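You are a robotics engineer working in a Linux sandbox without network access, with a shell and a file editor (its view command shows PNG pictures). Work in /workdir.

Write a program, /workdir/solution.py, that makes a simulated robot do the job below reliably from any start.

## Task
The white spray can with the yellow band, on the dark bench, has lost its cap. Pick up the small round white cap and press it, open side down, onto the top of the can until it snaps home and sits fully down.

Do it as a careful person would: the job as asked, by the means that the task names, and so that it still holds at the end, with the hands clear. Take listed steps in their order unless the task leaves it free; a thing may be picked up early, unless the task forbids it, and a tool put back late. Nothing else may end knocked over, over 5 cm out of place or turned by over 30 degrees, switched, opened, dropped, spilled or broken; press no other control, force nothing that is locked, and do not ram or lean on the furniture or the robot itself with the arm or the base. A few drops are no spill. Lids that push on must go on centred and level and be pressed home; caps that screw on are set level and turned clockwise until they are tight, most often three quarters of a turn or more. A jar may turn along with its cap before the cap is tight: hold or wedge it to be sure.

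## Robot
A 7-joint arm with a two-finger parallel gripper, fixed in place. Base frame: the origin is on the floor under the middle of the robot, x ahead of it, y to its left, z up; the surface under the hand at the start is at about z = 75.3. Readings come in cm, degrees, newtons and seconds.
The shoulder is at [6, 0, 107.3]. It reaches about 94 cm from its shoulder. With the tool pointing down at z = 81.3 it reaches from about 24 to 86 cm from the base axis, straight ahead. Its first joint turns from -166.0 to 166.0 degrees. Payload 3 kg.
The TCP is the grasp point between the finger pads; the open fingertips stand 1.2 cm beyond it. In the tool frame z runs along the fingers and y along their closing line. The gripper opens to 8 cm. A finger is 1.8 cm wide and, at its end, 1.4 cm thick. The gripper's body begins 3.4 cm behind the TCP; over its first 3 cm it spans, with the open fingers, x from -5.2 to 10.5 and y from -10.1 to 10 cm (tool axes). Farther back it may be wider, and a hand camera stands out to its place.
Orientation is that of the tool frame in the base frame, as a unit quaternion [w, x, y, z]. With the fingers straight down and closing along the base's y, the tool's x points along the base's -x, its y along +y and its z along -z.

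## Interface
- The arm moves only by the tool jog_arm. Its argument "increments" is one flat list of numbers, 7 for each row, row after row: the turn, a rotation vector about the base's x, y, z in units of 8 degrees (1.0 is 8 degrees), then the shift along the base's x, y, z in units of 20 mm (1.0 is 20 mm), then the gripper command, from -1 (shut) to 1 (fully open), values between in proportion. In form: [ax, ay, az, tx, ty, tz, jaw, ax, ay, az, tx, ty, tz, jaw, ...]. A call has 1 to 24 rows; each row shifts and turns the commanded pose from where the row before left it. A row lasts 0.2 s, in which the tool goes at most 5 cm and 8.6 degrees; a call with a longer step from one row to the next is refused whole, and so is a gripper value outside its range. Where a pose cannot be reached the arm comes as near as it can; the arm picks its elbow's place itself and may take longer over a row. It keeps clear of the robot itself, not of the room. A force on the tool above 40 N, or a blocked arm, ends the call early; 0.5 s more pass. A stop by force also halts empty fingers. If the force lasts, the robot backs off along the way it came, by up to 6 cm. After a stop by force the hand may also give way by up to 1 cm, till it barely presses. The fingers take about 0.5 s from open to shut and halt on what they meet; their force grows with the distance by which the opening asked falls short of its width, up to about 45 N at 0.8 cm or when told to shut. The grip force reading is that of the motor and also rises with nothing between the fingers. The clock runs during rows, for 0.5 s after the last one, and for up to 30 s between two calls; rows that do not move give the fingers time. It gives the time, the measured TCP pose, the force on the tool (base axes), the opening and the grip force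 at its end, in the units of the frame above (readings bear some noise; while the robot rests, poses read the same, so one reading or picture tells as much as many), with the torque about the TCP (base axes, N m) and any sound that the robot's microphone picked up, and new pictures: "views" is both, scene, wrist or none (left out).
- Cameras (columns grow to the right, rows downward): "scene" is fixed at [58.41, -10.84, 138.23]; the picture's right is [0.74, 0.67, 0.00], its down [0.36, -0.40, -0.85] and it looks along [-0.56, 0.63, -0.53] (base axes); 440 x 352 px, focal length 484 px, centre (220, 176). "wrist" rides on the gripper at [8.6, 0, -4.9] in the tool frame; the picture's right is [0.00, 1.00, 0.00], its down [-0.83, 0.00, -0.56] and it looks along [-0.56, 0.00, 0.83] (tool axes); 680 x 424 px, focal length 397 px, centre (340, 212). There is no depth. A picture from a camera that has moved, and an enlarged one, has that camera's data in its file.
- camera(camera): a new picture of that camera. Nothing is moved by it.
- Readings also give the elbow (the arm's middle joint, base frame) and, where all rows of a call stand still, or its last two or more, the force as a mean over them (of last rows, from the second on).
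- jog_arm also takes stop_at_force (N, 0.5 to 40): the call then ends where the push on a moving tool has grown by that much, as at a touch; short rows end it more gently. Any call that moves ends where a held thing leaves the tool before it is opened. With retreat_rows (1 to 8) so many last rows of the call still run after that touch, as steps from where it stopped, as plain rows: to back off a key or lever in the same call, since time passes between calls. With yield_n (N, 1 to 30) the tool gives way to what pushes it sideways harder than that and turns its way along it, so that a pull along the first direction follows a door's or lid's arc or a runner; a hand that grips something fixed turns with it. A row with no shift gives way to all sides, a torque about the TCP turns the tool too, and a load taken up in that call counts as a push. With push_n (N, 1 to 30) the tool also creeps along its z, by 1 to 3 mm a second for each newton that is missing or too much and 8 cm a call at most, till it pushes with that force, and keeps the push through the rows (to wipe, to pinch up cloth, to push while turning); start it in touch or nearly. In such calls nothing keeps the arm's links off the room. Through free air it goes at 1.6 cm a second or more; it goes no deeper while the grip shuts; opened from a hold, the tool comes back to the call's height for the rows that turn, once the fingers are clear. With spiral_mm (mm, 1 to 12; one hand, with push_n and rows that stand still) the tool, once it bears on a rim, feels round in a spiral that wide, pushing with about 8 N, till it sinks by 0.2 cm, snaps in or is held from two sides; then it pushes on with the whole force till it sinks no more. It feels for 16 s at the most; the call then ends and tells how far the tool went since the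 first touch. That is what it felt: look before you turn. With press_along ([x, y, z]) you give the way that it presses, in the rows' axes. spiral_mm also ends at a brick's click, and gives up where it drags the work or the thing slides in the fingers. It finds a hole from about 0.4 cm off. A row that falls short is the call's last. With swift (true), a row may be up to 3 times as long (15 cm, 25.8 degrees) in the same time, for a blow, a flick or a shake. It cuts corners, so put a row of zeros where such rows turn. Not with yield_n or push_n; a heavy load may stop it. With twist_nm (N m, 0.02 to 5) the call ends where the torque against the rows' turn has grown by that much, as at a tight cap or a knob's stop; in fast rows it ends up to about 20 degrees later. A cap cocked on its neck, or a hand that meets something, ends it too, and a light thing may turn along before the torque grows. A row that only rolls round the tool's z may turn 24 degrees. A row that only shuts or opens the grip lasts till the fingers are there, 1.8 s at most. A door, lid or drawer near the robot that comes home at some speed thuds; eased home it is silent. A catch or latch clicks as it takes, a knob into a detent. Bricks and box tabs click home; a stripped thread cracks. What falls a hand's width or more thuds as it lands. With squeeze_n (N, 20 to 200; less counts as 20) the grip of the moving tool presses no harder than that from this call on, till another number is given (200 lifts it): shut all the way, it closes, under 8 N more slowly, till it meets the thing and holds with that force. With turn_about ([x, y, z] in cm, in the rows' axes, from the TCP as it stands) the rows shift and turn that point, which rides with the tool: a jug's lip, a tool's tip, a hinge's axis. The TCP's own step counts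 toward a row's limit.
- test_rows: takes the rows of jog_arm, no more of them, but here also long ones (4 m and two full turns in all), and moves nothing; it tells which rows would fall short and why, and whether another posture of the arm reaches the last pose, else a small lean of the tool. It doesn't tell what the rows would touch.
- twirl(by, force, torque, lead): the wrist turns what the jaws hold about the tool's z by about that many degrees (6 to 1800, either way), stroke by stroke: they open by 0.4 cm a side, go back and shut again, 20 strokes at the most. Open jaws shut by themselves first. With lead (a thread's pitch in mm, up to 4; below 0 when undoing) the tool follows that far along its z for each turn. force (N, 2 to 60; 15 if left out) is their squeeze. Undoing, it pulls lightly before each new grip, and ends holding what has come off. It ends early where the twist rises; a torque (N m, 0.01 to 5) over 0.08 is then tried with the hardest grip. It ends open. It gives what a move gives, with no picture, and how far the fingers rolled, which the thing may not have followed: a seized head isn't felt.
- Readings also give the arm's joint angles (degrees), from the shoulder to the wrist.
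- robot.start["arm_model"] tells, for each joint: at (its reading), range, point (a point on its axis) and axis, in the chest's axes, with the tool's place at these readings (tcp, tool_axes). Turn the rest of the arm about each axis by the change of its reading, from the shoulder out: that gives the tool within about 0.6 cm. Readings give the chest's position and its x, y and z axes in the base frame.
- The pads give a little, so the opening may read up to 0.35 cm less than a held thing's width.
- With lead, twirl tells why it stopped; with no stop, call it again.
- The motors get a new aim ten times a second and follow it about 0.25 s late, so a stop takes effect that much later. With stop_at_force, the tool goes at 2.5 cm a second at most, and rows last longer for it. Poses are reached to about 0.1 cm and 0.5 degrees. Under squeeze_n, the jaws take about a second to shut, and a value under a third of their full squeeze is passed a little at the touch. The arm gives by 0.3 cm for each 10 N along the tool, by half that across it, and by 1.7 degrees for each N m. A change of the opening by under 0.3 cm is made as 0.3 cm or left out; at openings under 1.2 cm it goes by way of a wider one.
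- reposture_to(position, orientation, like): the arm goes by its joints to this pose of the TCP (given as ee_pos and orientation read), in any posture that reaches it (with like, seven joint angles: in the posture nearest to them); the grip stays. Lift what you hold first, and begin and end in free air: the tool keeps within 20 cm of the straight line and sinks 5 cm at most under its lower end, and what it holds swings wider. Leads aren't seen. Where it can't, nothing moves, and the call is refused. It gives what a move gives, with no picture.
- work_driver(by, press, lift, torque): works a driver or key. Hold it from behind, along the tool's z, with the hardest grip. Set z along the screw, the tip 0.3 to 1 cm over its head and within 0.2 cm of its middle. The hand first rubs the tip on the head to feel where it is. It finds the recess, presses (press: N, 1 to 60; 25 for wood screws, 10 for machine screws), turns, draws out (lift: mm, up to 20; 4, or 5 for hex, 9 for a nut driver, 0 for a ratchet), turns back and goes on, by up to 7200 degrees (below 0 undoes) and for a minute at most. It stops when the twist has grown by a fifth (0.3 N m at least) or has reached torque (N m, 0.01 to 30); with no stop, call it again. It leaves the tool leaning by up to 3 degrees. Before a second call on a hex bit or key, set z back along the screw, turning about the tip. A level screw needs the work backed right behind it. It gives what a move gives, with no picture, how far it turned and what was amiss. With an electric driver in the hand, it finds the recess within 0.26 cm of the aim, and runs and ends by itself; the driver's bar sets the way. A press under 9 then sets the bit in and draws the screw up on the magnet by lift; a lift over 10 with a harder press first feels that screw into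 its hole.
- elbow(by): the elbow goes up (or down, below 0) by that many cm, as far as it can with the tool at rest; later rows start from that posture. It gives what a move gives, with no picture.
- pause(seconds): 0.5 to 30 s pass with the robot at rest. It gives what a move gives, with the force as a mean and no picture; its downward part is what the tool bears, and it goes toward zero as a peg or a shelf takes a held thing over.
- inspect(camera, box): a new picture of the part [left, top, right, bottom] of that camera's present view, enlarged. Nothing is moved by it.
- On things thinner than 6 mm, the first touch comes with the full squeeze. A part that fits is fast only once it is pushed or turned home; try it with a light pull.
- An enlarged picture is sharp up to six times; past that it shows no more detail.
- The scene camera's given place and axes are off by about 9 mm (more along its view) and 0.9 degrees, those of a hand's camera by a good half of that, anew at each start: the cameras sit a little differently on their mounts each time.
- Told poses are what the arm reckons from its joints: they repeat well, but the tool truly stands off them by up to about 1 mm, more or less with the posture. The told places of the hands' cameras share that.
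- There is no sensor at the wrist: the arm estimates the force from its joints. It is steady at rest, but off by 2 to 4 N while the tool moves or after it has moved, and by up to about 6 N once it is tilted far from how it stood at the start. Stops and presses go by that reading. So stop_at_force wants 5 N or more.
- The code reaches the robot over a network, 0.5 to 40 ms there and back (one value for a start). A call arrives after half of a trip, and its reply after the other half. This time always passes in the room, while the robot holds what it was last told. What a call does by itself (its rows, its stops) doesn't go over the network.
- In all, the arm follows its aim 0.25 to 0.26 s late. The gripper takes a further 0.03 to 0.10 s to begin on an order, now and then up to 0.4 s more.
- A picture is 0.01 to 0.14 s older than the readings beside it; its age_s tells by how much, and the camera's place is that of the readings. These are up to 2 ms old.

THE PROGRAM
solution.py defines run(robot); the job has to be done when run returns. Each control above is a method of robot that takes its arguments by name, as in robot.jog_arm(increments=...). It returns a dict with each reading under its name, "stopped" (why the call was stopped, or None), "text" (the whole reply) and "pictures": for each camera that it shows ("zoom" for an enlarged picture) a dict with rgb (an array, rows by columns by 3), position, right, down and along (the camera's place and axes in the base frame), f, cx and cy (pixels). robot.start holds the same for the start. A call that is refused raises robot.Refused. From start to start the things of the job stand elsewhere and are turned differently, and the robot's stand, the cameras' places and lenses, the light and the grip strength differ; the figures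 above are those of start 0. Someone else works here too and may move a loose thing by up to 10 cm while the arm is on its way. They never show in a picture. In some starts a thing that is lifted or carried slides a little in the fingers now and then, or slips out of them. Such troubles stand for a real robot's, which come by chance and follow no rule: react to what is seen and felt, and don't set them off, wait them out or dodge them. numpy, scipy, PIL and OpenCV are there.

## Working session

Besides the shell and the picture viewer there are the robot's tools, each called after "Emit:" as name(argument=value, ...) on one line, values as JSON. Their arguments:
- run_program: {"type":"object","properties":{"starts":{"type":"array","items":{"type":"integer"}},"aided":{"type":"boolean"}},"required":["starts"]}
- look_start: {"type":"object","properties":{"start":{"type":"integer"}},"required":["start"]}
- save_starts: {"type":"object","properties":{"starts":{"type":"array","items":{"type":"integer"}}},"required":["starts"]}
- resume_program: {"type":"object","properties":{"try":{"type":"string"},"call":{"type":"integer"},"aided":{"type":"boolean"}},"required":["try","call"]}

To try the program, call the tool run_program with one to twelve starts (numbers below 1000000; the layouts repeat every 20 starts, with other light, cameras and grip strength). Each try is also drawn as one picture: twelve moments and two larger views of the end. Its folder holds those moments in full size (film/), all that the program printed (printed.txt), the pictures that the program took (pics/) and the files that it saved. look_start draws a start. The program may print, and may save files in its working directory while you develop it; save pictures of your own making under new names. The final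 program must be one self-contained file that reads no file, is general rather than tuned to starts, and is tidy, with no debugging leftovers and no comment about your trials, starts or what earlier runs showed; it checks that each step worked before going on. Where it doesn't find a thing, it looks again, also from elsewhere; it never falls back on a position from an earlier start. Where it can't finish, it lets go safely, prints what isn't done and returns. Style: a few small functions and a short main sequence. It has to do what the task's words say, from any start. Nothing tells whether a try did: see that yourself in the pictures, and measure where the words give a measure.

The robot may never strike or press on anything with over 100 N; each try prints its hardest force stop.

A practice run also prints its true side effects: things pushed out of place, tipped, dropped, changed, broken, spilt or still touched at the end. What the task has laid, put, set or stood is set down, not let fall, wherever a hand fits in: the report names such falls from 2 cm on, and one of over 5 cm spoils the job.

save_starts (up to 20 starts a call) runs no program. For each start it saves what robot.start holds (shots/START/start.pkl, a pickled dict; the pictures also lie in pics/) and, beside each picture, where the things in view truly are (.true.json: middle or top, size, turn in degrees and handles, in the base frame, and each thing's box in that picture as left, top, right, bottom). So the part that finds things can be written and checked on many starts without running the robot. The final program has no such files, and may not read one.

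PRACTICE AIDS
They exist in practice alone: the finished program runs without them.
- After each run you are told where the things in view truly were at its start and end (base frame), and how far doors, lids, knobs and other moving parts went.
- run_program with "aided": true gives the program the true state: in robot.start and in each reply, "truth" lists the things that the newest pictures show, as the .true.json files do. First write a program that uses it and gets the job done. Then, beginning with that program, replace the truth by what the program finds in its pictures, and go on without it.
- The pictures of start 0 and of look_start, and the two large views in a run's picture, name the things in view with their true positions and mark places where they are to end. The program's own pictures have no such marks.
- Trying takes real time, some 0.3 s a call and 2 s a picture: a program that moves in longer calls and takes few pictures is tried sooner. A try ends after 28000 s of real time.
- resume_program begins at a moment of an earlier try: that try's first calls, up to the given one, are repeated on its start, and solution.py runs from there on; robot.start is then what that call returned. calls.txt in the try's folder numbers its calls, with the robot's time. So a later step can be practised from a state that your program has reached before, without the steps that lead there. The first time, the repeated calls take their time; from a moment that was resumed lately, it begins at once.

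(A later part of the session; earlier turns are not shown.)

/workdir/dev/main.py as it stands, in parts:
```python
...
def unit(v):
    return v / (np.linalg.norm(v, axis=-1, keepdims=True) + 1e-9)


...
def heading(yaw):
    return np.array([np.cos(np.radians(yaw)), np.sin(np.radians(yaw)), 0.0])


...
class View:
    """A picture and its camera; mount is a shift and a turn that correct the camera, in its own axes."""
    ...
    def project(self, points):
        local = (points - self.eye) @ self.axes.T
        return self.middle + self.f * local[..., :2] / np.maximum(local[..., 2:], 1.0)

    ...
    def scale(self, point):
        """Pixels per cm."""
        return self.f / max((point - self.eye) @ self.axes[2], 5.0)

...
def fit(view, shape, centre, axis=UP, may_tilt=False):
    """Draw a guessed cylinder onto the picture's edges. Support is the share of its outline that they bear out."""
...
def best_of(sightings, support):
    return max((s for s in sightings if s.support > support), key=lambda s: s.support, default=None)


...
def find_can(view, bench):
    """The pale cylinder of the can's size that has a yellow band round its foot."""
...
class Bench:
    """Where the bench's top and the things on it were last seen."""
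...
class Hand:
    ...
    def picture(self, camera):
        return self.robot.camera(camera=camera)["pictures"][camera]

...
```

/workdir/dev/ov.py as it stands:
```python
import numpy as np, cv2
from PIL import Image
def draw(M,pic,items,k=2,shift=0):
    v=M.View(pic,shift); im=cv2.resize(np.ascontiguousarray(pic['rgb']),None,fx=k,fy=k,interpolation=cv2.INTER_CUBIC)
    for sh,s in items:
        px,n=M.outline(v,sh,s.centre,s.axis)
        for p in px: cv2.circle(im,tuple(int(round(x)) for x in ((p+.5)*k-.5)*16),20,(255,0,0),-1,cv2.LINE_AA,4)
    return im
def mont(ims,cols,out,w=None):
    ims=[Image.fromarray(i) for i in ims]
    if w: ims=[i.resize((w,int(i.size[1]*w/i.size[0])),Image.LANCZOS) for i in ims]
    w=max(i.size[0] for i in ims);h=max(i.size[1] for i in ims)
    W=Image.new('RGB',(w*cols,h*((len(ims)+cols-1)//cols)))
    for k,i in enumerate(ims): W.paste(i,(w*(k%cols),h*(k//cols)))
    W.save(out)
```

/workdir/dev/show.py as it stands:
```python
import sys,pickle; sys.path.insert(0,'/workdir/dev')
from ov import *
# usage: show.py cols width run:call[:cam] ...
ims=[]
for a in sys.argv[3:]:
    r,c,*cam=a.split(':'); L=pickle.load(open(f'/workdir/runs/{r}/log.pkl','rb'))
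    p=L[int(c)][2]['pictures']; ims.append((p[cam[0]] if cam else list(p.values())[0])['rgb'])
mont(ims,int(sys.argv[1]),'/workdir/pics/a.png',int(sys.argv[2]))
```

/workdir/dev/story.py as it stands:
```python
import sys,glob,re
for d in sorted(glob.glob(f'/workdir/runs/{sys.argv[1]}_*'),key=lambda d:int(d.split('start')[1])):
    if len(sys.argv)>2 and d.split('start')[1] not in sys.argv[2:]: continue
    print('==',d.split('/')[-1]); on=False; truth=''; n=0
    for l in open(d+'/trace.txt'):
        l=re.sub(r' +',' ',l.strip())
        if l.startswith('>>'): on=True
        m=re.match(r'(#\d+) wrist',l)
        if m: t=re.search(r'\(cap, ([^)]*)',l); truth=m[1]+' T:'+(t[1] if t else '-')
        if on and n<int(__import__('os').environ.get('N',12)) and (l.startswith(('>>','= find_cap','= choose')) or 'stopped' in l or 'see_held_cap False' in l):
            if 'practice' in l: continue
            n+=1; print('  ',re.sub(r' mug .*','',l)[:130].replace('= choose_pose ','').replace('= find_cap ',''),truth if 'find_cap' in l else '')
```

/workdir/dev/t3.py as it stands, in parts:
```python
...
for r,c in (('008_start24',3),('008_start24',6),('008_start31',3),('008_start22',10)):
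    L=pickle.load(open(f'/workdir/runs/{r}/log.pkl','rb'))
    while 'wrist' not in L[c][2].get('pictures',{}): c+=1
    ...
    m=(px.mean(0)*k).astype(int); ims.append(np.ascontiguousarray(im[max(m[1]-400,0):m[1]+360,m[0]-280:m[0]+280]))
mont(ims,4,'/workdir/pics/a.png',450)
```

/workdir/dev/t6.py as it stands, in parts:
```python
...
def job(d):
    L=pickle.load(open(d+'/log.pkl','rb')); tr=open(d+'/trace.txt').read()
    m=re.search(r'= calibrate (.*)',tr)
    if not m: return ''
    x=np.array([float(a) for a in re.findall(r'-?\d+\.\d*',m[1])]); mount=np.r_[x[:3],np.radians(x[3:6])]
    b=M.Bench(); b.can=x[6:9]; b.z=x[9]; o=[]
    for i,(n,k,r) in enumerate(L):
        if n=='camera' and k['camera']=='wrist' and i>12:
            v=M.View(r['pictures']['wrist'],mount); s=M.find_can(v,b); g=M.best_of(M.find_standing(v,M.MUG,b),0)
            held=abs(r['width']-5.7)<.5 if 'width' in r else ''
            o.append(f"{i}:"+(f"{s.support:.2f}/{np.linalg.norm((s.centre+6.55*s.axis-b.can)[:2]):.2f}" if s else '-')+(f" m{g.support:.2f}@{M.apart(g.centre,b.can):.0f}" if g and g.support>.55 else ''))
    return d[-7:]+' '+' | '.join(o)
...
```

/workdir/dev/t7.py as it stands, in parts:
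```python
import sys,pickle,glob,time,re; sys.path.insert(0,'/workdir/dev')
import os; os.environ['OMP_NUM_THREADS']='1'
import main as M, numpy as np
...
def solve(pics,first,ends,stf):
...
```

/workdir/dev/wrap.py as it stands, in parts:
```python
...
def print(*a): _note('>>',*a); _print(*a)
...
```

Emit:
run_program(starts=[1067,40,42,43,45,46,48,50], aided=true)

```text
start 1067: the program ran to its end; ended at 358 s after 233 calls; force stops 0; side effects: spray can/cap tipped; spray can/cap was dropped, not set down; picture: runs/019_start1067/film.png
truly, at the start (base frame, cm): spray can middle [3.1, 41.5, 83.0], turned 43.0 degrees
truly, at the end (base frame, cm): spray can middle [3.1, 41.5, 83.0], turned 43.0 degrees; spray can cap middle [18.8, 31.6, 77.2], turned -29.0 degrees; cotton rag middle [37.2, 56.0, 75.4], its own corners [[39.5, 43.6, 75.4], [49.7, 58.2, 75.4], [35.0, 68.2, 75.4], [25.0, 53.8, 75.4]], 100% lying open
Setback: the cap slipped out of the fingers.
Setback: the cap slipped out of the fingers.
Setback: the cap slipped out of the fingers.
Setback: the cap slipped out of the fingers.
Setback: the cap slipped out of the fingers.
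Setback: the cap slipped out of the fingers.
Setback: the cap slipped out of the fingers.
Setback: the cap slipped out of the fingers.
Setback: a pose was out of reach.
Setback: the cap slipped out of the fingers.
Setback: a pose was out of reach.
Not done: the cap has not snapped home on the can.

start 40: the program ran to its end; ended at 116 s after 71 calls; force stops 0; side effects: spray can/cap tipped; picture: runs/019_start40/film.png
truly, at the start (base frame, cm): spray can middle [23.3, 34.7, 83.0], turned 58.0 degrees
truly, at the end (base frame, cm): spray can middle [23.3, 34.7, 83.0], turned 58.0 degrees; spray can cap middle [14.2, 46.1, 78.3], turned 139.0 degrees; counting tray middle [26.1, 67.6, 77.1], turned 49.0 degrees; cotton rag middle [39.6, 55.7, 75.4], its own corners [[42.6, 43.4, 75.4], [51.9, 58.6, 75.4], [36.6, 67.7, 75.4], [27.5, 52.8, 75.4]], 100% lying open
Setback: practice drop.
Setback: there is no room to grasp the cap.
Setback: there is no room to grasp the cap.
Setback: there is no room to grasp the cap.
Setback: there is no room to grasp the cap.
Setback: there is no room to grasp the cap.
Setback: there is no room to grasp the cap.
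Setback: there is no room to grasp the cap.
Setback: there is no room to grasp the cap.
Setback: there is no room to grasp the cap.
Setback: there is no room to grasp the cap.
Setback: there is no room to grasp the cap.
Setback: there is no room to grasp the cap.
Not done: the cap has not snapped home on the can.

start 42: the program ran to its end; ended at 789 s after 482 calls; force stops 1, the hardest at 53 N; side effects: spray can/cap tipped; spray can was pushed out of place; picture: runs/019_start42/film.png
truly, at the start (base frame, cm): spray can middle [19.6, 33.3, 83.7], turned -139.0 degrees; cotton rag middle [41.1, 49.8, 76.0], its own corners [[43.4, 37.4, 76.0], [53.5, 52.1, 76.0], [38.7, 62.0, 76.0], [28.9, 47.6, 76.0]], 100% lying open; spray can cap middle [28.3, 62.5, 78.2], turned 45.0 degrees
truly, at the end (base frame, cm): spray can middle [15.3, 29.8, 83.7], turned -125.0 degrees; cotton rag middle [41.1, 49.8, 76.0], its own corners [[43.4, 37.4, 76.0], [53.5, 52.1, 76.0], [38.7, 62.0, 76.0], [28.9, 47.6, 76.0]], 100% lying open; mug middle [51.6, 67.6, 80.7], turned 45.0 degrees; counting tray middle [28.3, 62.5, 77.7], turned 45.0 degrees; spray can cap middle [20.1, 36.2, 77.8], turned -151.0 degrees
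Setback: practice drop.
Setback: stopped in row 8: the force on the tool passed its limit at 53 N (the readings are from after the stop); the commanded pose is now the measured one.
Setback: the cap is nowhere to be seen.
Setback: the cap is nowhere to be seen.
Setback: there is no room to grasp the cap.
Setback: the cap is nowhere to be seen.
Setback: the cap is nowhere to be seen.
Setback: there is no room to grasp the cap.
Setback: the cap is nowhere to be seen.
Setback: there is no room to grasp the cap.
Setback: there is no room to grasp the cap.
Setback: the cap is nowhere to be seen.
Setback: a pose was out of reach.
Not done: the cap has not snapped home on the can.

start 43: the program ran to its end; ended at 458 s after 266 calls; force stops 0; side effects: none; picture: runs/019_start43/film.png
truly, at the start (base frame, cm): spray can middle [16.2, 53.1, 83.0], turned 42.0 degrees
truly, at the end (base frame, cm): spray can middle [16.2, 53.1, 83.0], turned 42.0 degrees; spray can cap middle [16.2, 53.1, 90.5], turned -78.0 degrees; counting tray middle [28.8, 69.3, 77.1], turned 43.0 degrees; piercing punch middle [-11.1, 72.3, 87.2], turned -161.0 degrees; cotton rag middle [41.0, 56.1, 75.4], its own corners [[42.8, 43.7, 75.4], [53.5, 57.9, 75.4], [39.2, 68.4, 75.4], [28.8, 54.4, 75.4]], 100% lying open; piercing punch middle [-4.5, 78.2, 87.2], turned 42.0 degrees; piercing punch middle [2.1, 84.6, 87.2], turned 2.0 degrees; piercing punch middle [-17.0, 65.9, 87.2], turned 38.0 degrees
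Setback: practice drop.
Setback: a pose was out of reach.
Setback: a pose was out of reach.
Setback: a pose was out of reach.
Done: the cap has snapped home and sits fully down on the can.

start 45: the program ran to its end; ended at 740 s after 338 calls; force stops 0; side effects: spray can/cap tipped; picture: runs/019_start45/film.png
truly, at the start (base frame, cm): spray can middle [41.7, -5.8, 82.5], turned -75.0 degrees; cotton rag middle [62.9, 6.0, 74.9], its own corners [[55.7, -4.3, 74.9], [73.2, -1.1, 74.9], [69.8, 16.3, 74.9], [52.7, 13.1, 74.9]], 100% lying open
truly, at the end (base frame, cm): spray can middle [41.7, -5.8, 82.5], turned -75.0 degrees; cotton rag middle [62.9, 6.0, 74.9], its own corners [[55.7, -4.3, 74.9], [73.2, -1.1, 74.9], [69.8, 16.3, 74.9], [52.7, 13.1, 74.9]], 100% lying open
Setback: the cap slipped out of the fingers.
Setback: practice drop.
Setback: the cap slipped out of the fingers.
Setback: a pose was out of reach.
Setback: a pose was out of reach.
Setback: a pose was out of reach.
Setback: a pose was out of reach.
Setback: the cap is nowhere to be seen.
Setback: a pose was out of reach.
Setback: a pose was out of reach.
Setback: there is no room to grasp the cap.
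Setback: a pose was out of reach.
Not done: the cap has not snapped home on the can.

start 46: the program ran to its end; ended at 116 s after 102 calls; force stops 14, the hardest at 90 N; side effects: spray can/cap tipped; spray can is still touched; spray can/cap is still touched; picture: runs/019_start46/film.png
truly, at the start (base frame, cm): spray can middle [38.7, 25.8, 82.3], turned 152.0 degrees; spray can cap middle [62.7, 32.8, 76.8], turned 0.0 degrees; piercing punch middle [35.5, 62.1, 86.5], turned 156.0 degrees; counting tray middle [62.7, 32.8, 76.3], turned 0.0 degrees; piercing punch middle [44.3, 61.9, 86.5], turned 0.0 degrees; piercing punch middle [26.8, 61.4, 86.5], turned -5.0 degrees; cotton rag middle [62.7, 14.8, 74.7], its own corners [[55.5, 4.4, 74.7], [73.0, 7.6, 74.7], [69.7, 25.1, 74.7], [52.5, 21.9, 74.7]], 100% lying open; piercing punch middle [53.5, 62.1, 86.5], turned -41.0 degrees
truly, at the end (base frame, cm): spray can middle [38.5, 26.9, 82.3], turned 153.0 degrees; spray can cap middle [40.0, 23.3, 90.7], turned 26.0 degrees; counting tray middle [62.4, 32.5, 76.3], turned -4.0 degrees; cotton rag middle [62.7, 14.8, 74.7], its own corners [[55.5, 4.4, 74.7], [73.0, 7.6, 74.7], [69.7, 25.1, 74.7], [52.5, 21.9, 74.7]], 100% lying open; piercing punch middle [35.5, 62.1, 86.5], turned 156.0 degrees; piercing punch middle [44.3, 61.9, 86.5], turned 0.0 degrees; piercing punch middle [26.8, 61.4, 86.5], turned -5.0 degrees; piercing punch middle [53.5, 62.1, 86.5], turned -41.0 degrees; mug middle [82.7, 19.8, 79.3], turned 0.0 degrees
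Setback: practice drop.
Setback: stopped in row 1: the force on the tool passed its limit at 40 N (the readings are from after the stop); the commanded pose is now the measured one.
Setback: stopped in row 7: the force on the tool passed its limit at 90 N (the readings are from after the stop); the commanded pose is now the measured one.
Setback: stopped in row 7: the force on the tool passed its limit at 50 N (the readings are from after the stop); the commanded pose is now the measured one.
Setback: stopped in row 7: the force on the tool passed its limit at 57 N (the readings are from after the stop); the commanded pose is now the measured one.
Setback: stopped in row 7: the force on the tool passed its limit at 79 N (the readings are from after the stop); the commanded pose is now the measured one.
Setback: stopped in row 7: the force on the tool passed its limit at 58 N (the readings are from after the stop); the commanded pose is now the measured one.
Setback: stopped in row 7: the force on the tool passed its limit at 71 N (the readings are from after the stop); the commanded pose is now the measured one.
Setback: stopped in row 7: the force on the tool passed its limit at 62 N (the readings are from after the stop); the commanded pose is now the measured one.
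Setback: stopped in row 7: the force on the tool passed its limit at 73 N (the readings are from after the stop); the commanded pose is now the measured one.
Setback: stopped in row 7: the force on the tool passed its limit at 70 N (the readings are from after the stop); the commanded pose is now the measured one.
Setback: stopped in row 7: the force on the tool passed its limit at 79 N (the readings are from after the stop); the commanded pose is now the measured one.
Setback: stopped in row 7: the force on the tool passed its limit at 74 N (the readings are from after the stop); the commanded pose is now the measured one.
Setback: stopped in row 7: the force on the tool passed its limit at 40 N (the readings are from after the stop); the commanded pose is now the measured one.
Not done: stopped in row 7: the force on the tool passed its limit at 50 N (the readings are from after the stop); the commanded pose is now the measured one.

start 48: the program ran to its end; ended at 1843 s after 796 calls; force stops 0; side effects: spray can/cap tipped; spray can/cap on the floor; picture: runs/019_start48/film.png
truly, at the start (base frame, cm): spray can middle [50.9, 27.8, 83.4], turned -141.0 degrees; cotton rag middle [63.2, 5.6, 75.7], its own corners [[55.2, -4.1, 75.7], [72.9, -2.4, 75.7], [71.1, 15.3, 75.7], [53.7, 13.6, 75.7]], 100% lying open
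truly, at the end (base frame, cm): spray can middle [50.9, 27.8, 83.4], turned -141.0 degrees; cotton rag middle [63.2, 5.6, 75.7], its own corners [[55.2, -4.1, 75.7], [72.9, -2.4, 75.7], [71.1, 15.3, 75.7], [53.7, 13.6, 75.7]], 100% lying open
Setback: the cap slipped out of the fingers.
Setback: the cap is nowhere to be seen.
Setback: the cap is nowhere to be seen.
Setback: the cap is nowhere to be seen.
Setback: the cap is nowhere to be seen.
Setback: the cap is nowhere to be seen.
Setback: the cap is nowhere to be seen.
Setback: the cap is nowhere to be seen.
Setback: the cap is nowhere to be seen.
Setback: the cap is nowhere to be seen.
Setback: the cap is nowhere to be seen.
Setback: the cap is nowhere to be seen.
Setback: the cap is nowhere to be seen.
Setback: the cap is nowhere to be seen.
Not done: the cap has not snapped home on the can.

start 50: the program ran to its end; ended at 286 s after 170 calls; force stops 7, the hardest at 64 N; side effects: spray can/cap tipped; spray can is still touched; spray can/cap is still touched; picture: runs/019_start50/film.png
truly, at the start (base frame, cm): spray can middle [38.6, 15.1, 82.1], turned 48.0 degrees; cotton rag middle [64.1, 11.4, 74.4], its own corners [[57.1, 0.9, 74.4], [74.6, 4.3, 74.4], [71.0, 21.8, 74.4], [53.8, 18.3, 74.4]], 100% lying open; spray can cap middle [63.8, 29.4, 76.6], turned 1.0 degrees; counting tray middle [63.8, 29.4, 76.1], turned 1.0 degrees
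truly, at the end (base frame, cm): spray can middle [36.3, 14.6, 82.1], turned 55.0 degrees; spray can cap middle [40.4, 16.7, 90.7], turned 89.0 degrees; cotton rag middle [64.1, 11.4, 74.4], its own corners [[57.1, 0.9, 74.4], [74.6, 4.3, 74.4], [71.0, 21.8, 74.4], [53.8, 18.3, 74.4]], 100% lying open; counting tray middle [63.8, 28.4, 76.1], turned 4.0 degrees; mug middle [84.1, 16.8, 79.1], turned 1.0 degrees
Setback: the cap slipped out of the fingers.
Setback: practice drop.
Setback: the cap is not where it was seen.
Setback: the cap is not where it was seen.
Setback: the cap is not where it was seen.
Setback: the cap is not where it was seen.
Setback: the cap is not where it was seen.
Setback: the fingers missed the cap.
Setback: stopped in row 8: the force on the tool passed its limit at 40 N (the readings are from after the stop); the commanded pose is now the measured one.
Setback: stopped in row 8: the force on the tool passed its limit at 47 N (the readings are from after the stop); the commanded pose is now the measured one.
Setback: stopped in row 8: the force on the tool passed its limit at 40 N (the readings are from after the stop); the commanded pose is now the measured one.
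Setback: stopped in row 8: the force on the tool passed its limit at 64 N (the readings are from after the stop); the commanded pose is now the measured one.
Setback: stopped in row 8: the force on the tool passed its limit at 46 N (the readings are from after the stop); the commanded pose is now the measured one.
Setback: stopped in row 8: the force on the tool passed its limit at 48 N (the readings are from after the stop); the commanded pose is now the measured one.
Not done: stopped in row 8: the force on the tool passed its limit at 48 N (the readings are from after the stop); the commanded pose is now the measured one.
```

```bash
cd /workdir && N=11 python3 dev/story.py 019
```

```text
== 019_start40
   [29.12 67.21 77.73] [ 0. 0.01 -1. ] 0.96 #27 T:29.1, 67.3, 77.6, 180
   [29.15 67.17 77.77] [ 0.01 0. -1. ] 0.95 #29 T:29.1, 67.3, 77.6, 180
   grasp the cap [29.15 67.17 78.57] yaw -237 lean -30 room 0.25 
   = see_held_cap False [ 0.49 -0.02 0.77] [0.52 0. 0.85] 0.67 
   set the cap down [14.26 47.45 78.16] yaw 48 lean 60 room 1.47 
   #43 jog [6] t=65.8 p=[14.19, 47.48, 78.29] F=[-1.4, 0.7, 1.0] w=5.92 {stopped: stopped in row 8: the force on the tool changed by  
   [14.23 45.98 78.52] [0.66 0.75 0. ] 0.98 #47 T:14.2, 46.1, 78.3, 90
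   >> Setback: there is no room to grasp the cap. 
   [14.19 45.99 78.51] [0.66 0.75 0. ] 0.97 #49 T:14.2, 46.1, 78.3, 90
   >> Setback: there is no room to grasp the cap. 
   [14.19 45.99 78.52] [0.66 0.75 0. ] 0.98 #51 T:14.2, 46.1, 78.3, 90
== 019_start42
   [29.36 66.13 78.34] [-0. 0. 1.] 1.00 #27 T:29.3, 66.2, 78.2, 0
   [29.37 66.13 78.37] [0. 0. 1.] 0.99 #29 T:29.3, 66.2, 78.2, 0
   grasp the cap [29.37 66.13 80.76] yaw 71 lean -0 room 0.10 
   = see_held_cap False [-0.07 -0.02 2.4 ] [ 0.01 0.01 -1. ] 1.00 
   set the cap down [18.77 35.73 80.2 ] yaw 70 lean 0 room 10.00 
   #42 jog [] t=61.4 p=[19.13, 36.37, 92.18] F=[1.5, -0.8, 0.1] w=6.04 {stopped: stopped in row 8: the force on the tool passed its l 
   >> Setback: stopped in row 8: the force on the tool passed its limit at 53 N (the readings are from after the stop); the commanded 
   = see_held_cap False [0.27 0.05 2.3 ] [ 0.24 -0.14 -0.96] 0.65 
   set the cap down [19.61 36.02 79.97] yaw 20 lean 14 room 6.28 
   #48 jog [6] t=72.8 p=[19.66, 36.08, 78.98] F=[1.8, 0.0, -0.7] w=5.76 {stopped: stopped in row 15: the force on the tool changed by 
   None #52 T:20.1, 36.2, 77.8, 180
== 019_start43
   [30.74 70.8 77.57] [-0.02 -0.05 -1. ] 0.97 #27 T:30.7, 71.0, 77.6, 180
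   [30.64 70.85 77.81] [ 0. 0.01 -1. ] 0.99 #29 T:30.7, 71.0, 77.6, 180
   grasp the cap [30.64 70.85 78.61] yaw -259 lean -20 room 0.04 
   = see_held_cap False [ 0.44 -0.11 0.76] [0.37 0.01 0.93] 0.97 
   set the cap down [29.38 42.72 78.44] yaw 72 lean 60 room 1.38 
   #44 jog [6] t=64.3 p=[29.23, 42.91, 78.55] F=[1.1, 2.8, 2.4] w=5.94 {stopped: stopped in row 8: the force on the tool changed by a 
   [28.98 42.5 78.54] [0.32 0.95 0.01] 0.98 #48 T:29.1, 42.6, 78.3, 90
   grasp the cap [28.98 42.5 78.95] yaw -109 lean -30 room 1.14 
   = see_held_cap False [0.31 0.16 0.59] [ 0.89 -0. -0.46] 0.93 
   set the cap down [29.57 42.43 77.3 ] yaw 72 lean 60 room 1.66 
   #64 jog [6] t=106.8 p=[29.45, 42.41, 77.54] F=[1.0, 1.5, 2.2] w=5.87 {stopped: stopped in row 6: the force on the tool changed by  
== 019_start45
   >> Setback: the cap slipped out of the fingers. 
   [62.95 24.05 77.17] [0.01 0. 1. ] 0.97 #29 T:63.0, 24.1, 77.1, 0
   grasp the cap [62.95 24.05 77.97] yaw 38 lean -0 room 0.81 
   [59.39 23.7 78.51] [ 0.65 -0.76 -0. ] 0.89 #43 T:59.5, 23.7, 78.2, 90
   [59.41 23.63 78.45] [ 0.66 -0.75 -0. ] 0.98 #45 T:59.5, 23.7, 78.2, 90
   grasp the cap [59.41 23.63 79.63] yaw -229 lean -0 room 0.10 
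   = see_held_cap False [-0.13 0.03 1.28] [1. 0. 0.03] 0.99 
   set the cap down [41.95 15.24 78.67] yaw 23 lean 60 room 1.48 
   #59 jog [6] t=90.2 p=[42.1, 15.18, 78.68] F=[0.0, -2.7, -0.2] w=5.72 {stopped: stopped in row 9: the force on the tool changed by  
   [42.78 15.51 76.8 ] [-0.05 -0.02 -1. ] 0.97 #63 T:42.8, 15.5, 76.7, 180
   grasp the cap [42.78 15.51 77.6 ] yaw 23 lean -30 room 4.68 
== 019_start46
   [58.04 35.05 78.1 ] [0.07 1. 0.01] 0.98 #27 T:58.1, 35.1, 77.9, 90
   [58.07 35.06 78.07] [0.07 1. 0.01] 0.95 #29 T:58.1, 35.1, 77.9, 90
   grasp the cap [58.07 35.06 79.34] yaw 86 lean -0 room 0.10 
   #38 jog [] t=56.3 p=[57.97, 35.04, 79.31] F=[-0.7, 0.0, -0.5] w=5.72 {stopped: stopped in row 1: the force on the tool passed its  
   >> Setback: stopped in row 1: the force on the tool passed its limit at 40 N (the readings are from after the stop); the commanded 
   = see_held_cap False [ 0.02 -0.1 1.33] [-1. -0.01 -0.03] 0.98 
   set the cap down [39.97 23.26 78.76] yaw 30 lean 1 room 8.73 
   #43 jog [] t=63.0 p=[40.36, 23.37, 91.23] F=[-2.9, -0.9, 2.9] w=5.74 {stopped: stopped in row 7: the force on the tool passed its  
   >> Setback: stopped in row 7: the force on the tool passed its limit at 90 N (the readings are from after the stop); the commanded 
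   = see_held_cap False [ 0.02 -0.1 1.33] [-1. -0.01 -0.03] 0.98 
   set the cap down [39.97 23.26 78.76] yaw 30 lean 1 room 8.73 
== 019_start48
   >> Setback: the cap slipped out of the fingers. 
   [78.81 9.12 79.24] [ 0.64 -0.3 -0.71] 0.67 #28 T:-
   None #30 T:-
   [90.82 1.87 76.46] [ 0.78 -0.18 -0.6 ] 0.82 #30 T:-
   None #33 T:-
   None #35 T:-
   [88.81 1.61 77.52] [ 0.58 -0.55 -0.6 ] 0.91 #35 T:-
   None #38 T:-
   [90.26 0.55 76.12] [ 0.51 -0.62 -0.6 ] 0.81 #38 T:-
   [73.48 27.13 79.36] [-0.55 0.84 0. ] 0.71 #41 T:-
   None #43 T:-
== 019_start50
   >> Setback: the cap slipped out of the fingers. 
   [67.72 28.72 77.8 ] [-0.05 0.99 0.12] 0.80 #25 T:67.7, 28.4, 77.7, 90
   [67.7 28.35 77.77] [ 0.02 1. -0. ] 1.00 #27 T:67.7, 28.4, 77.7, 90
   grasp the cap [67.7 28.35 78.98] yaw 89 lean -0 room 0.10 
   [89.3 16.95 78.51] [ 0.79 -0.03 -0.62] 0.64 #41 T:59.0, 32.9, 78.2, 119
   None #43 T:59.0, 32.9, 78.2, 119
   [ 32.52 -56.28 79.49] [-0.96 0.26 0. ] 0.77 #43 T:59.0, 32.9, 78.2, 119
   [ 23.76 -63.18 77.37] [ 0.04 -0.61 -0.79] 0.73 #47 T:-
   [ 41.11 -62.63 78.9 ] [-0.74 0.07 -0.67] 0.67 #49 T:-
   [ 29.29 -68.03 77.47] [-0.25 -0.49 -0.83] 0.82 #51 T:-
   [59.73 34.4 77.13] [ 0.55 0.54 -0.64] 0.79 #54 T:59.0, 32.9, 78.2, 119
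== 019_start1067
   >> Setback: the cap slipped out of the fingers. 
   [25.85 67.81 77.62] [0. 0. 1.] 0.96 #33 T:25.8, 67.9, 77.6, 0
   grasp the cap [25.85 67.81 78.42] yaw -249 lean -0 room 0.86 
   #43 jog [] t=65.6 p=[25.53, 67.23, 95.63] F=[-1.3, 0.2, 2.5] w=0.0 {stopped: stopped in row 3: the held thing left the tool; the c 
   >> Setback: the cap slipped out of the fingers. 
   [27.76 70.13 77.67] [0. 0. 1.] 1.00 #47 T:27.8, 70.2, 77.6, 0
   [27.82 70.12 77.64] [0.01 0. 1. ] 0.99 #49 T:27.8, 70.2, 77.6, 0
   grasp the cap [27.82 70.12 80.06] yaw 73 lean -0 room 0.09 
   = see_held_cap False [0.04 0. 2.5 ] [ 0. 0. -1.] 1.00 
   set the cap down [18.26 45.42 79.61] yaw -260 lean 0 room 1.22 
   #63 jog [6] t=94.0 p=[18.29, 45.4, 79.7] F=[-0.7, -0.5, 0.3] w=5.77 {stopped: stopped in row 9: the force on the tool changed by a 
```

```bash
cd /workdir && N=60 python3 dev/story.py 019 1067 | tail -n +12 | cut -c1-120 | grep -v "^   >>" | head -40;  grep -h "left the tool" runs/019_start{45,48,50}/trace.txt | cut -c1-120; grep -h "out of reach," runs/019_start{43,45,1067}/trace.txt | sed 's/out of reach, approached as far as the arm can//; s/F=.*w=/w=/' | cut -c1-150
```

```text
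   #63 jog [6] t=94.0 p=[18.29, 45.4, 79.7] F=[-0.7, -0.5, 0.3] w=5.77 {stopped: stopped in row 9: the force on the tool
   [18.3 45.32 77.3 ] [0. 0.01 1. ] 1.00 #67 T:18.3, 45.5, 77.2, 0
   grasp the cap [18.3 45.32 78.1 ] yaw 90 lean -0 room 0.87 
   #76 jog [] t=115.1 p=[18.36, 45.28, 99.57] F=[0.0, -1.4, -1.4] w=0.0 {stopped: stopped in row 8: the held thing left 
   [30.95 43.07 77.39] [-0.04 -0.03 -1. ] 0.92 #79 T:31.0, 43.2, 77.2, 180
   [31.01 43.13 77.31] [-0.03 -0.05 -1. ] 0.93 #81 T:31.0, 43.2, 77.2, 180
   grasp the cap [31.01 43.13 78.11] yaw 60 lean -30 room 7.60 
   #90 jog [] t=135.7 p=[30.97, 43.13, 93.88] F=[0.1, -0.3, -0.4] w=0.0 {stopped: stopped in row 6: the held thing left 
   [31.23 41.83 77.31] [-0.04 -0.04 -1. ] 0.93 #94 T:31.2, 41.9, 77.2, 180
   grasp the cap [31.23 41.83 78.11] yaw 59 lean -30 room 8.77 
   #103 jog [] t=156.2 p=[31.21, 41.87, 98.88] F=[-0.4, -0.3, -0.3] w=0.0 {stopped: stopped in row 8: the held thing lef
   [27.52 44.2 77.32] [-0.02 -0.06 -1. ] 0.93 #106 T:27.5, 44.2, 77.2, 180
   [27.51 44.19 77.3 ] [-0.02 -0.05 -1. ] 0.93 #108 T:27.5, 44.2, 77.2, 180
   grasp the cap [27.51 44.19 78.1 ] yaw 64 lean -30 room 7.13 
   #117 jog [] t=176.1 p=[27.45, 44.18, 88.91] F=[-0.2, 0.5, 0.1] w=0.0 {stopped: stopped in row 4: the held thing left 
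   [27.91 43.55 77.31] [-0.03 -0.05 -1. ] 0.93 #121 T:27.9, 43.6, 77.2, 180
   grasp the cap [27.91 43.55 78.11] yaw 63 lean -30 room 7.54 
   = see_held_cap False [0.47 0.09 0.72] [0.52 0. 0.85] 0.98 
   set the cap down [21.33 45.44 78.16] yaw 75 lean 60 room 1.21 
   #135 jog [6] t=206.1 p=[21.37, 45.46, 78.24] F=[-1.4, 0.3, -0.2] w=5.81 {stopped: stopped in row 9: the force on the 
   [21.39 44.34 78.56] [0.26 0.97 0.01] 0.96 #139 T:21.4, 44.5, 78.3, 90
   grasp the cap [21.39 44.34 78.96] yaw -105 lean -30 room 1.33 
   = see_held_cap False [0.38 0.09 0.48] [ 0.87 -0. -0.5 ] 0.99 
   set the cap down [20.49 42.3 77.01] yaw 75 lean 60 room 1.28 
   #154 jog [] t=245.0 p=[20.39, 42.33, 83.38] F=[0.0, 0.0, -1.9] w=0.0 {stopped: stopped in row 10: the held thing left
   [20.88 43.23 77.24] [-0.02 -0.06 -1. ] 0.93 #158 T:20.9, 43.3, 77.2, 180
   grasp the cap [20.88 43.23 78.04] yaw 71 lean -30 room 2.02 
   = see_held_cap False [ 0.78 -0.01 1.05] [ 0.51 -0.01 0.86] 0.97 
   set the cap down [21.35 45.89 78.03] yaw 75 lean 60 room 1.08 
   #172 jog [6] t=276.5 p=[21.5, 46.05, 79.21] F=[-1.0, 2.7, 0.2] w=5.77 {stopped: stopped in row 4: the force on the to
   [21.49 44.84 78.58] [0.25 0.97 0.01] 0.98 #176 T:21.5, 45.0, 78.3, 90
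   grasp the cap [21.49 44.84 78.98] yaw -105 lean -30 room 1.34 
   = see_held_cap False [0.32 0.12 0.58] [ 0.87 0.01 -0.5 ] 0.97 
   set the cap down [20.54 42.34 77.12] yaw 75 lean 60 room 1.31 
   #191 jog [] t=315.8 p=[20.32, 42.36, 78.27] F=[-2.2, 0.4, -0.8] w=4.0 {stopped: stopped in row 12: the held thing lef
   None #195 T:19.0, 31.5, 77.2, 180
   [17.03 33.45 80.12] [-0.05 0.06 -1. ] 1.00 #195 T:19.0, 31.5, 77.2, 180
   [19. 31.37 77.5 ] [ 0.01 0. -1. ] 0.96 #198 T:19.0, 31.5, 77.2, 180
   [18.99 31.38 77.49] [ 0. 0. -1.] 1.00 #200 T:19.0, 31.5, 77.2, 180
   grasp the cap [18.99 31.38 78.29] yaw -262 lean -30 room 6.08 
#26 jog [] t=35.4 p=[62.69, 24.01, 100.25] F=[-1.3, -0.7, 1.2] w=4.62 {stopped: stopped in row 8: the held thing left th
#94 jog [] t=158.3 p=[40.52, 16.04, 100.24] F=[-2.7, -1.9, -0.5] w=3.98 {stopped: stopped in row 17: the held thing left
#24 jog [] t=36.7 p=[63.88, 23.61, 96.99] F=[-0.5, -0.2, 1.0] w=0.0 {stopped: stopped in row 7: the held thing left the 
#22 jog [] t=39.6 p=[63.88, 29.47, 97.06] F=[-0.9, -0.9, 0.2] w=0.0 {stopped: stopped in row 8: the held thing left the 
#147 jog [8] t=257.3 p=[19.62, 40.5, 81.61] w=7.0 {: row 7 (row 7: joint 6 at its end (1 is at the shoulder); short by 0.4 }
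#157 jog [8] t=271.5 p=[19.57, 40.54, 81.49] w=7.0 {: row 8 (row 8: joint 6 at its end (1 is at the shoulder); short by 0.5 }
#176 jog [8] t=299.4 p=[19.71, 40.65, 80.71] w=7.0 {: row 13 (row 13: joint 6 at its end (1 is at the shoulder); short by 0.}
#101 jog [] t=176.5 p=[-21.89, 60.12, 100.29] w=6.98 {: "row 8 (row 8: the arm would meet the robots body; short by 2.9 cm and"}
#130 jog [] t=249.7 p=[26.49, 3.07, 100.43] w=6.98 {: row 18 (row 18: joint 2, 4 at its end (1 is at the shoulder); short by}
#143 jog [] t=279.3 p=[28.88, -0.56, 100.23] w=6.98 {: "row 6 (row 6: the arm would meet the robots body; short by 1.0 cm and"}
#175 jog [] t=351.2 p=[14.62, 19.29, 100.37] w=6.98 {: "row 20 (row 20: the arm would meet the robots body; short by 1.8 cm a"}
#246 jog [] t=525.9 p=[27.22, 4.08, 100.24] w=6.98 {: "row 18 (row 18: the arm would meet the robots body; short by 0.9 cm a"}
#272 jog [] t=589.0 p=[17.22, 17.35, 100.48] w=6.98 {: row 20 (row 20: joint 2, 4 at its end (1 is at the shoulder); short by}
#336 jog [] t=738.1 p=[26.63, 1.23, 100.43] w=6.98 {: row 18 (row 18: joint 2, 4 at its end (1 is at the shoulder); short by}
#212 jog [] t=332.4 p=[18.96, 31.4, 99.67] w=7.03 {: "row 1 (row 1: the arm would meet the robots body; short by 0.8 cm and"}
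#231 jog [] t=355.9 p=[18.56, 30.42, 100.74] w=6.99 {: row 2 (row 2: joint 5, 6 at its end (1 is at the shoulder); short by 0}
```

```bash
cd /workdir && cat > dev/crop.py <<'EOF'
import sys,pickle; sys.path.insert(0,'/workdir/dev')
from ov import *
import main as M
ims=[];C={}
for a in sys.argv[3:]:
    r,c=a.split(':'); r=r.replace('_','_start')
    if r not in C: C={r:pickle.load(open(f'/workdir/runs/{r}/log.pkl','rb'))}
    rep=C[r][int(c)][2]; p=rep['pictures']['wrist']; v=M.View(p)
    t=[t for t in rep['truth'] if t['name']=='spray can cap'][0]; cc=np.array(t['centre'])
    m=v.project(cc); h=8*v.scale(cc)
    ims.append(np.array(Image.fromarray(p['rgb']).crop((m[0]-h,m[1]-h,m[0]+h,m[1]+h))))
mont(ims,int(sys.argv[1]),'/workdir/pics/a.png',int(sys.argv[2])); print(t)
EOF
python3 dev/crop.py 6 280 019_40:47 019_43:48 019_45:43 019_45:45 019_46:29 019_50:27 019_1067:139 019_50:54 019_40:29 019_43:29 019_42:29 019_1067:81
```

```text
{'name': 'spray can cap', 'centre': [31.0, 43.2, 77.2], 'size': [5.9, 5.8, 3.7], 'yaw': 48.0, 'tilt': 180, 'foot_top_z': [75.3, 79.0]}
```

View /workdir/pics/a.png

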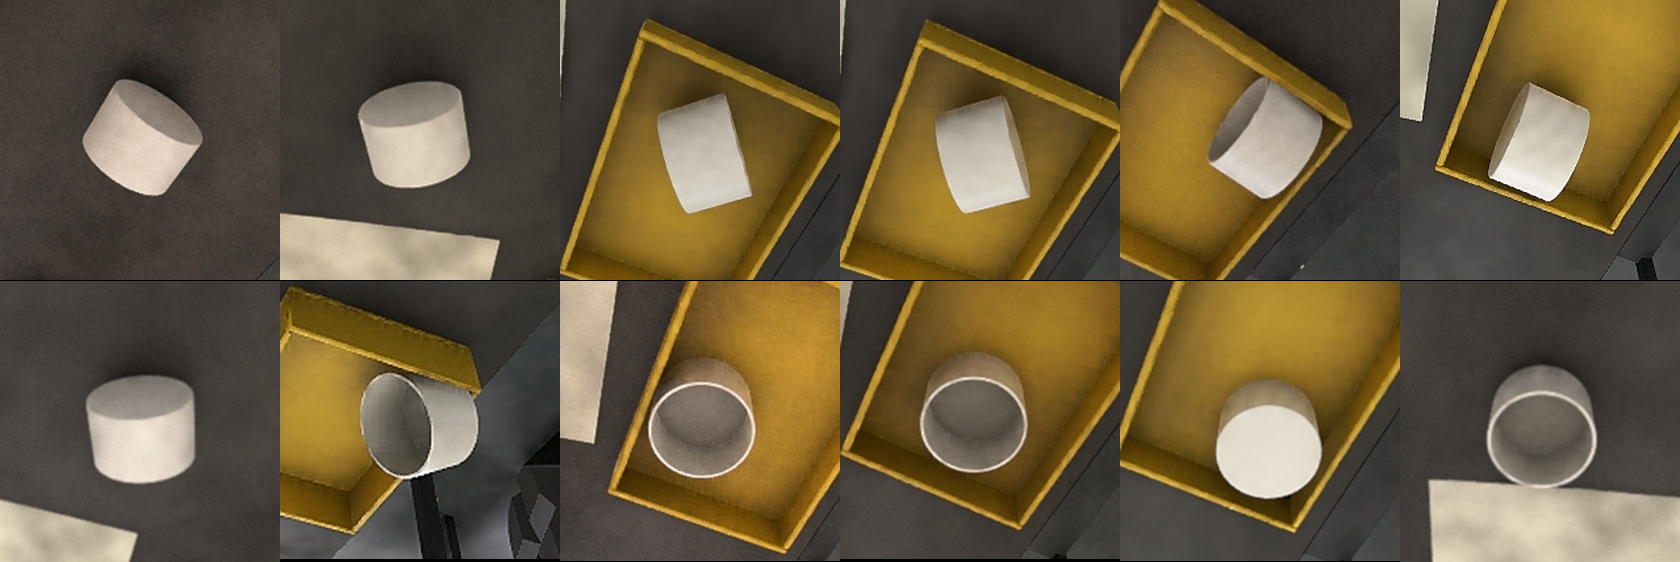

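```bash
cd /workdir && sed -n '/^#33 /,/^#39 /p' runs/019_start46/trace.txt | cut -c1-170; echo; sed -n '/^#54 /,/^#70 /p' runs/019_start50/trace.txt | grep -v "find_can\|test every" | cut -c1-150; grep -B3 -A1 "^#147" runs/019_start43/trace.txt | cut -c1-150; grep "choose" runs/019_start43/trace.txt | sed -n 7p | cut -c1-150; python3 -c "
import pickle
L=pickle.load(open('runs/019_start43/log.pkl','rb'))
for i in (145,147): print(L[i][2].get('joint angles'))
"; sed -n '/^#24 /,/^#28 /p' runs/019_start48/trace.txt | cut -c1-200; python3 dev/show.py 3 560 019_start48:28 019_start42:52 019_start50:41
```

```text
#33 wrist [(can, 38.7, 25.8, 82.3, 0), (cap, 58.1, 35.1, 77.9, 90), (ray, 62.7, 32.8, 76.3, 0)]
  = find_can None
  = find_tray_rim None
#34 jog [] t=48.8 p=[58.08, 35.13, 84.19] F=[-1.2, 0.2, 0.3] w=7.0 
#35 wrist [(can, 38.7, 25.8, 82.3, 0), (cap, 58.1, 35.1, 77.9, 90), (ray, 62.7, 32.8, 76.3, 0)]
#36 jog [8] t=53.6 p=[58.1, 35.14, 79.2] F=[0.1, -1.1, 0.2] w=7.0 
#37 jog [30] t=55.5 p=[58.01, 35.06, 79.29] F=[0.5, -0.3, 3.6] w=5.72 
#38 jog [] t=56.3 p=[57.97, 35.04, 79.31] F=[-0.7, 0.0, -0.5] w=5.72 {stopped: stopped in row 1: the force on the tool passed its limit at 40 N (the , stops so far: 1, th
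>> Setback: stopped in row 1: the force on the tool passed its limit at 40 N (the readings are from after the stop); the commanded pose is now the measured one.
#39 wrist [(can, 38.7, 25.8, 82.3, 0), (cap, 58.0, 35.2, 78.0, 90), (ray, 62.4, 32.5, 76.3, 0)]

#54 wrist [(can, 38.6, 15.1, 82.1, 0), (cap, 59.0, 32.9, 78.2, 119), (ray, 63.7, 29.4, 76.1, 0)]
  = find_cap [59.73 34.4  77.13] [ 0.55  0.54 -0.64] 0.79
#55 jog [] t=101.9 p=[55.49, 31.78, 99.67] F=[-0.9, -0.7, 0.2] w=7.02 
#56 wrist [(can, 38.6, 15.1, 82.1, 0), (cap, 59.0, 32.9, 78.2, 119), (ray, 63.7, 29.4, 76.1, 0)]
  = find_cap [58.99 32.91 78.35] [ 0.54  0.01 -0.84] 0.80
  = find_tray_rim [63.68 29.44] [15.7 11.9]
  = choose_pose grasp the cap [58.99 32.91 79.08] yaw -179 lean -20 room 0.26 mug [83.1  16.64 78.69]
#58 jog [30] t=106.0 p=[55.44, 31.72, 99.68] F=[-0.3, -0.3, 0.6] w=7.02 
#59 jog [] t=110.3 p=[58.82, 32.91, 99.69] F=[-0.6, 0.1, 0.2] w=7.02 
#60 wrist [(can, 38.6, 15.1, 82.1, 0), (cap, 59.0, 32.9, 78.2, 119), (ray, 63.7, 29.4, 76.1, 0)]
  = find_tray_rim None
#61 jog [] t=114.7 p=[58.84, 32.84, 84.15] F=[0.1, -0.8, 1.2] w=7.02 
#62 wrist [(can, 38.6, 15.1, 82.1, 0), (cap, 59.0, 32.9, 78.2, 119), (ray, 63.7, 29.4, 76.1, 0)]
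>> Setback: the cap is not where it was seen.
#63 jog [] t=116.6 p=[58.87, 32.83, 99.65] F=[-0.7, -0.9, 0.4] w=7.02 
#64 jog [] t=120.9 p=[54.65, 30.2, 99.7] F=[0.5, -0.4, 0.4] w=7.02 
#65 wrist [(can, 38.6, 15.1, 82.1, 0), (cap, 59.0, 32.9, 78.2, 119), (ray, 63.7, 29.4, 76.1, 0)]
  = find_cap [59.7  34.23 75.88] [ 0.16  0.2  -0.97] 0.77
  = find_tray_rim [63.72 29.42] [15.7 11.9]
  = choose_pose grasp the cap [59.7  34.23 78.98] yaw 53 lean -0 room 0.10 mug [83.25 16.62 78.62]
#67 jog [30] t=125.0 p=[54.65, 30.19, 99.69] F=[0.3, -1.2, 0.3] w=7.02 
#68 jog [] t=126.1 p=[59.64, 34.16, 99.69] F=[0.0, -1.6, 0.1] w=7.02 
#69 wrist [(can, 38.6, 15.1, 82.1, 0), (cap, 59.0, 32.9, 78.2, 119), (ray, 63.7, 29.4, 76.1, 0)]
  = find_tray_rim [63.8  29.42] [15.7 11.8]
#70 jog [] t=129.6 p=[59.68, 34.19, 84.0] F=[-1.0, 0.2, -0.3] w=7.02 
  = find_tray_rim None
#145 jog [] t=255.3 p=[19.59, 40.41, 82.96] F=[-1.7, -1.0, 0.3] w=7.0 
#146 wrist [(can, 16.2, 53.1, 83.0, 0), (cap, 19.6, 40.6, 77.2, 180), (ray, 28.8, 69.3, 77.1, 0)]
#147 jog [8] t=257.3 p=[19.62, 40.5, 81.61] F=[-2.0, -1.2, 0.0] w=7.0 {out of reach, approached as far as the arm can: row 7 (row 7: joint 6 at its en
>> Setback: a pose was out of reach.
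  = choose_pose set the cap down [29.41 42.69 78.21] yaw 72 lean 60 room 1.41 mug [51.36 72.64 79.91]
[101.3, 20.7, -34.0, 163.1, -20.5, -33.0, 21.1]
[72.2, 20.4, -0.6, 162.8, 0.3, -32.9, -0.1]
#24 jog [] t=36.7 p=[63.88, 23.61, 96.99] F=[-0.5, -0.2, 1.0] w=0.0 {stopped: stopped in row 7: the held thing left the tool; the commanded pose is , heard: thud}
#25 jog [30] t=38.2 p=[63.88, 23.58, 96.99] F=[-0.2, -0.3, 0.7] w=6.97 {heard: thud, thud, thud, thud}
>> Setback: the cap slipped out of the fingers.
#26 jog [] t=39.1 p=[63.87, 23.59, 101.16] F=[-0.3, 0.4, -1.5] w=6.97 
#27 jog [] t=40.6 p=[59.97, 21.59, 101.14] F=[-0.8, 0.8, -1.9] w=6.97 
#28 wrist [(can, 50.9, 27.8, 83.4, 0), (ray, 64.7, 23.6, 77.4, 0)]
```

View /workdir/pics/a.png

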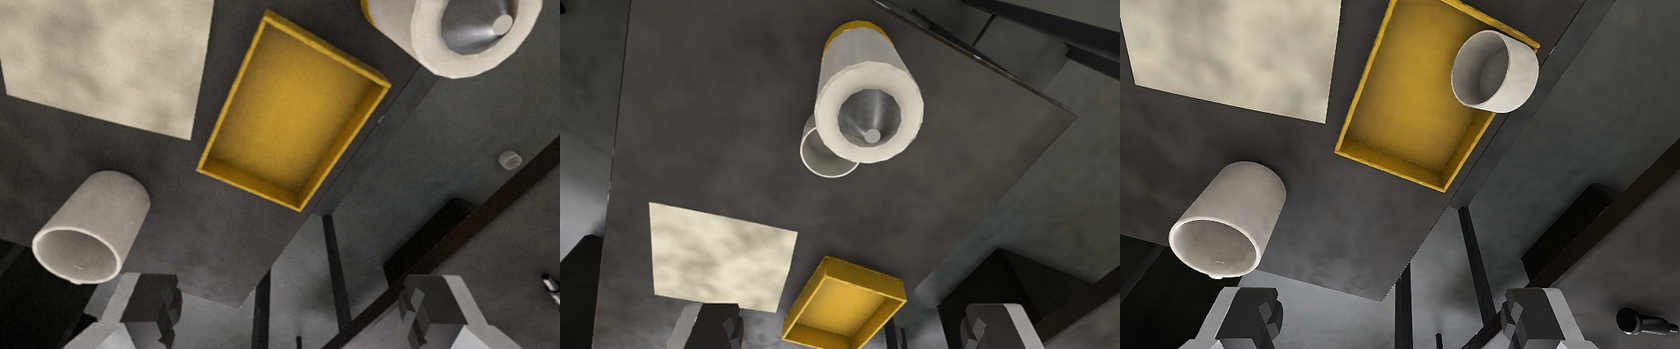

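```bash
cd /workdir && cat > dev/t8.py <<'EOF'
exec(open('/workdir/dev/t7.py').read().split('VAR=')[0])
def job(d):
    L=pickle.load(open(d+'/log.pkl','rb')); tr=open(d+'/trace.txt').read()
    if 'Done' not in tr: return None
    W=[i for i,(n,k,r) in enumerate(L) if n=='camera' and k['camera']=='wrist']
    j=[a for a in range(len(W)-1) if W[a+1]==W[a]+1][0]+1
    P=lambda i:L[i][2]['pictures']['wrist']
    pics=[P(i) for i in W[j:j+4]]; first=[M.find_can(M.View(p),M.Bench()) for p in pics]
    can,mount,mis=solve(pics,first,[(.5,1),(-.5,1)],3)
    a,b=[M.fit(M.View(P(i),mount),M.CAN,can) for i in W[-3:-1]]
    bad=[M.fit(M.View(P(W[-2]),mount),M.CAN,can+r*M.heading(y)) for r in (1,2,4) for y in range(0,360,60)]
    bad=max([s.support for s in bad if np.linalg.norm(s.centre-can)>.3],default=0)
    return np.r_[a.centre-can,b.centre-can,b.support,bad]
if __name__=='__main__':
    D=sorted(glob.glob('/workdir/runs/00[78]_*')+glob.glob('/workdir/runs/018_*'))
    A=np.array([r for r in Pool(2).map(job,D) if r is not None]); print(' mean',A.mean(0),'\n sd  ',A.std(0),'\n max ',abs(A).max(0),A[:,6].min())
EOF
python3 dev/t8.py
cat > dev/lib.py <<'EOF'
import sys,pickle,glob,time,re,os; sys.path.insert(0,'/workdir/dev'); os.environ['OMP_NUM_THREADS']='1'
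import main as M, numpy as np
from multiprocessing import Pool
from ov import *
np.set_printoptions(precision=2,suppress=True,linewidth=200)
def load(r):
    d=r if r.startswith('/') else '/workdir/runs/'+r.replace('_','_start')
    L=pickle.load(open(d+'/log.pkl','rb')); tr=open(d+'/trace.txt').read()
    m=re.search(r'= calibrate (.*)',tr)
    if not m: return L,tr,None,None
    x=np.array([float(a) for a in re.findall(r'-?\d+\.\d*',m[1])]); mount=np.r_[x[:3],np.radians(x[3:6])]
    b=M.Bench(); b.can=x[6:9]; b.z=x[9]
    return L,tr,mount,b
def truth(rep,name='spray can cap'):
    t=[t for t in rep.get('truth',[]) if t['name']==name]; return t[0] if t else None
EOF
python3 - <<'EOF'
import sys; sys.path.insert(0,'/workdir/dev')
from lib import *
L,tr,mount,b=load('019_50')
for i in (41,54,56,65):
    v=M.View(L[i][2]['pictures']['wrist'],mount); c=np.array(truth(L[i][2])['centre'])
    f=[M.fit(v,M.CAP,c,M.unit(M.heading(a)*.875+.485*M.UP),True) for a in range(0,360,30)]
    s=M.best_of(f,0); print(i,s.centre,s.axis,s.support)
EOF
```

```text
 mean [0.003 0.001 0.015 0.002 0.014 0.022 0.79  0.448] 
 sd   [0.023 0.039 0.029 0.023 0.022 0.029 0.026 0.04 ] 
 max  [0.064 0.104 0.081 0.084 0.068 0.081 0.833 0.51 ] 0.71875
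41 [59.09 32.91 78.16] [ 0.03 -0.89  0.45] 0.9375
54 [59.03 32.96 78.17] [ 0.04 -0.88  0.47] 0.8854166666666666
56 [59.06 32.97 78.16] [ 0.03 -0.89  0.46] 0.9375
65 [59.07 32.92 78.21] [ 0.03 -0.88  0.47] 0.9583333333333334
```

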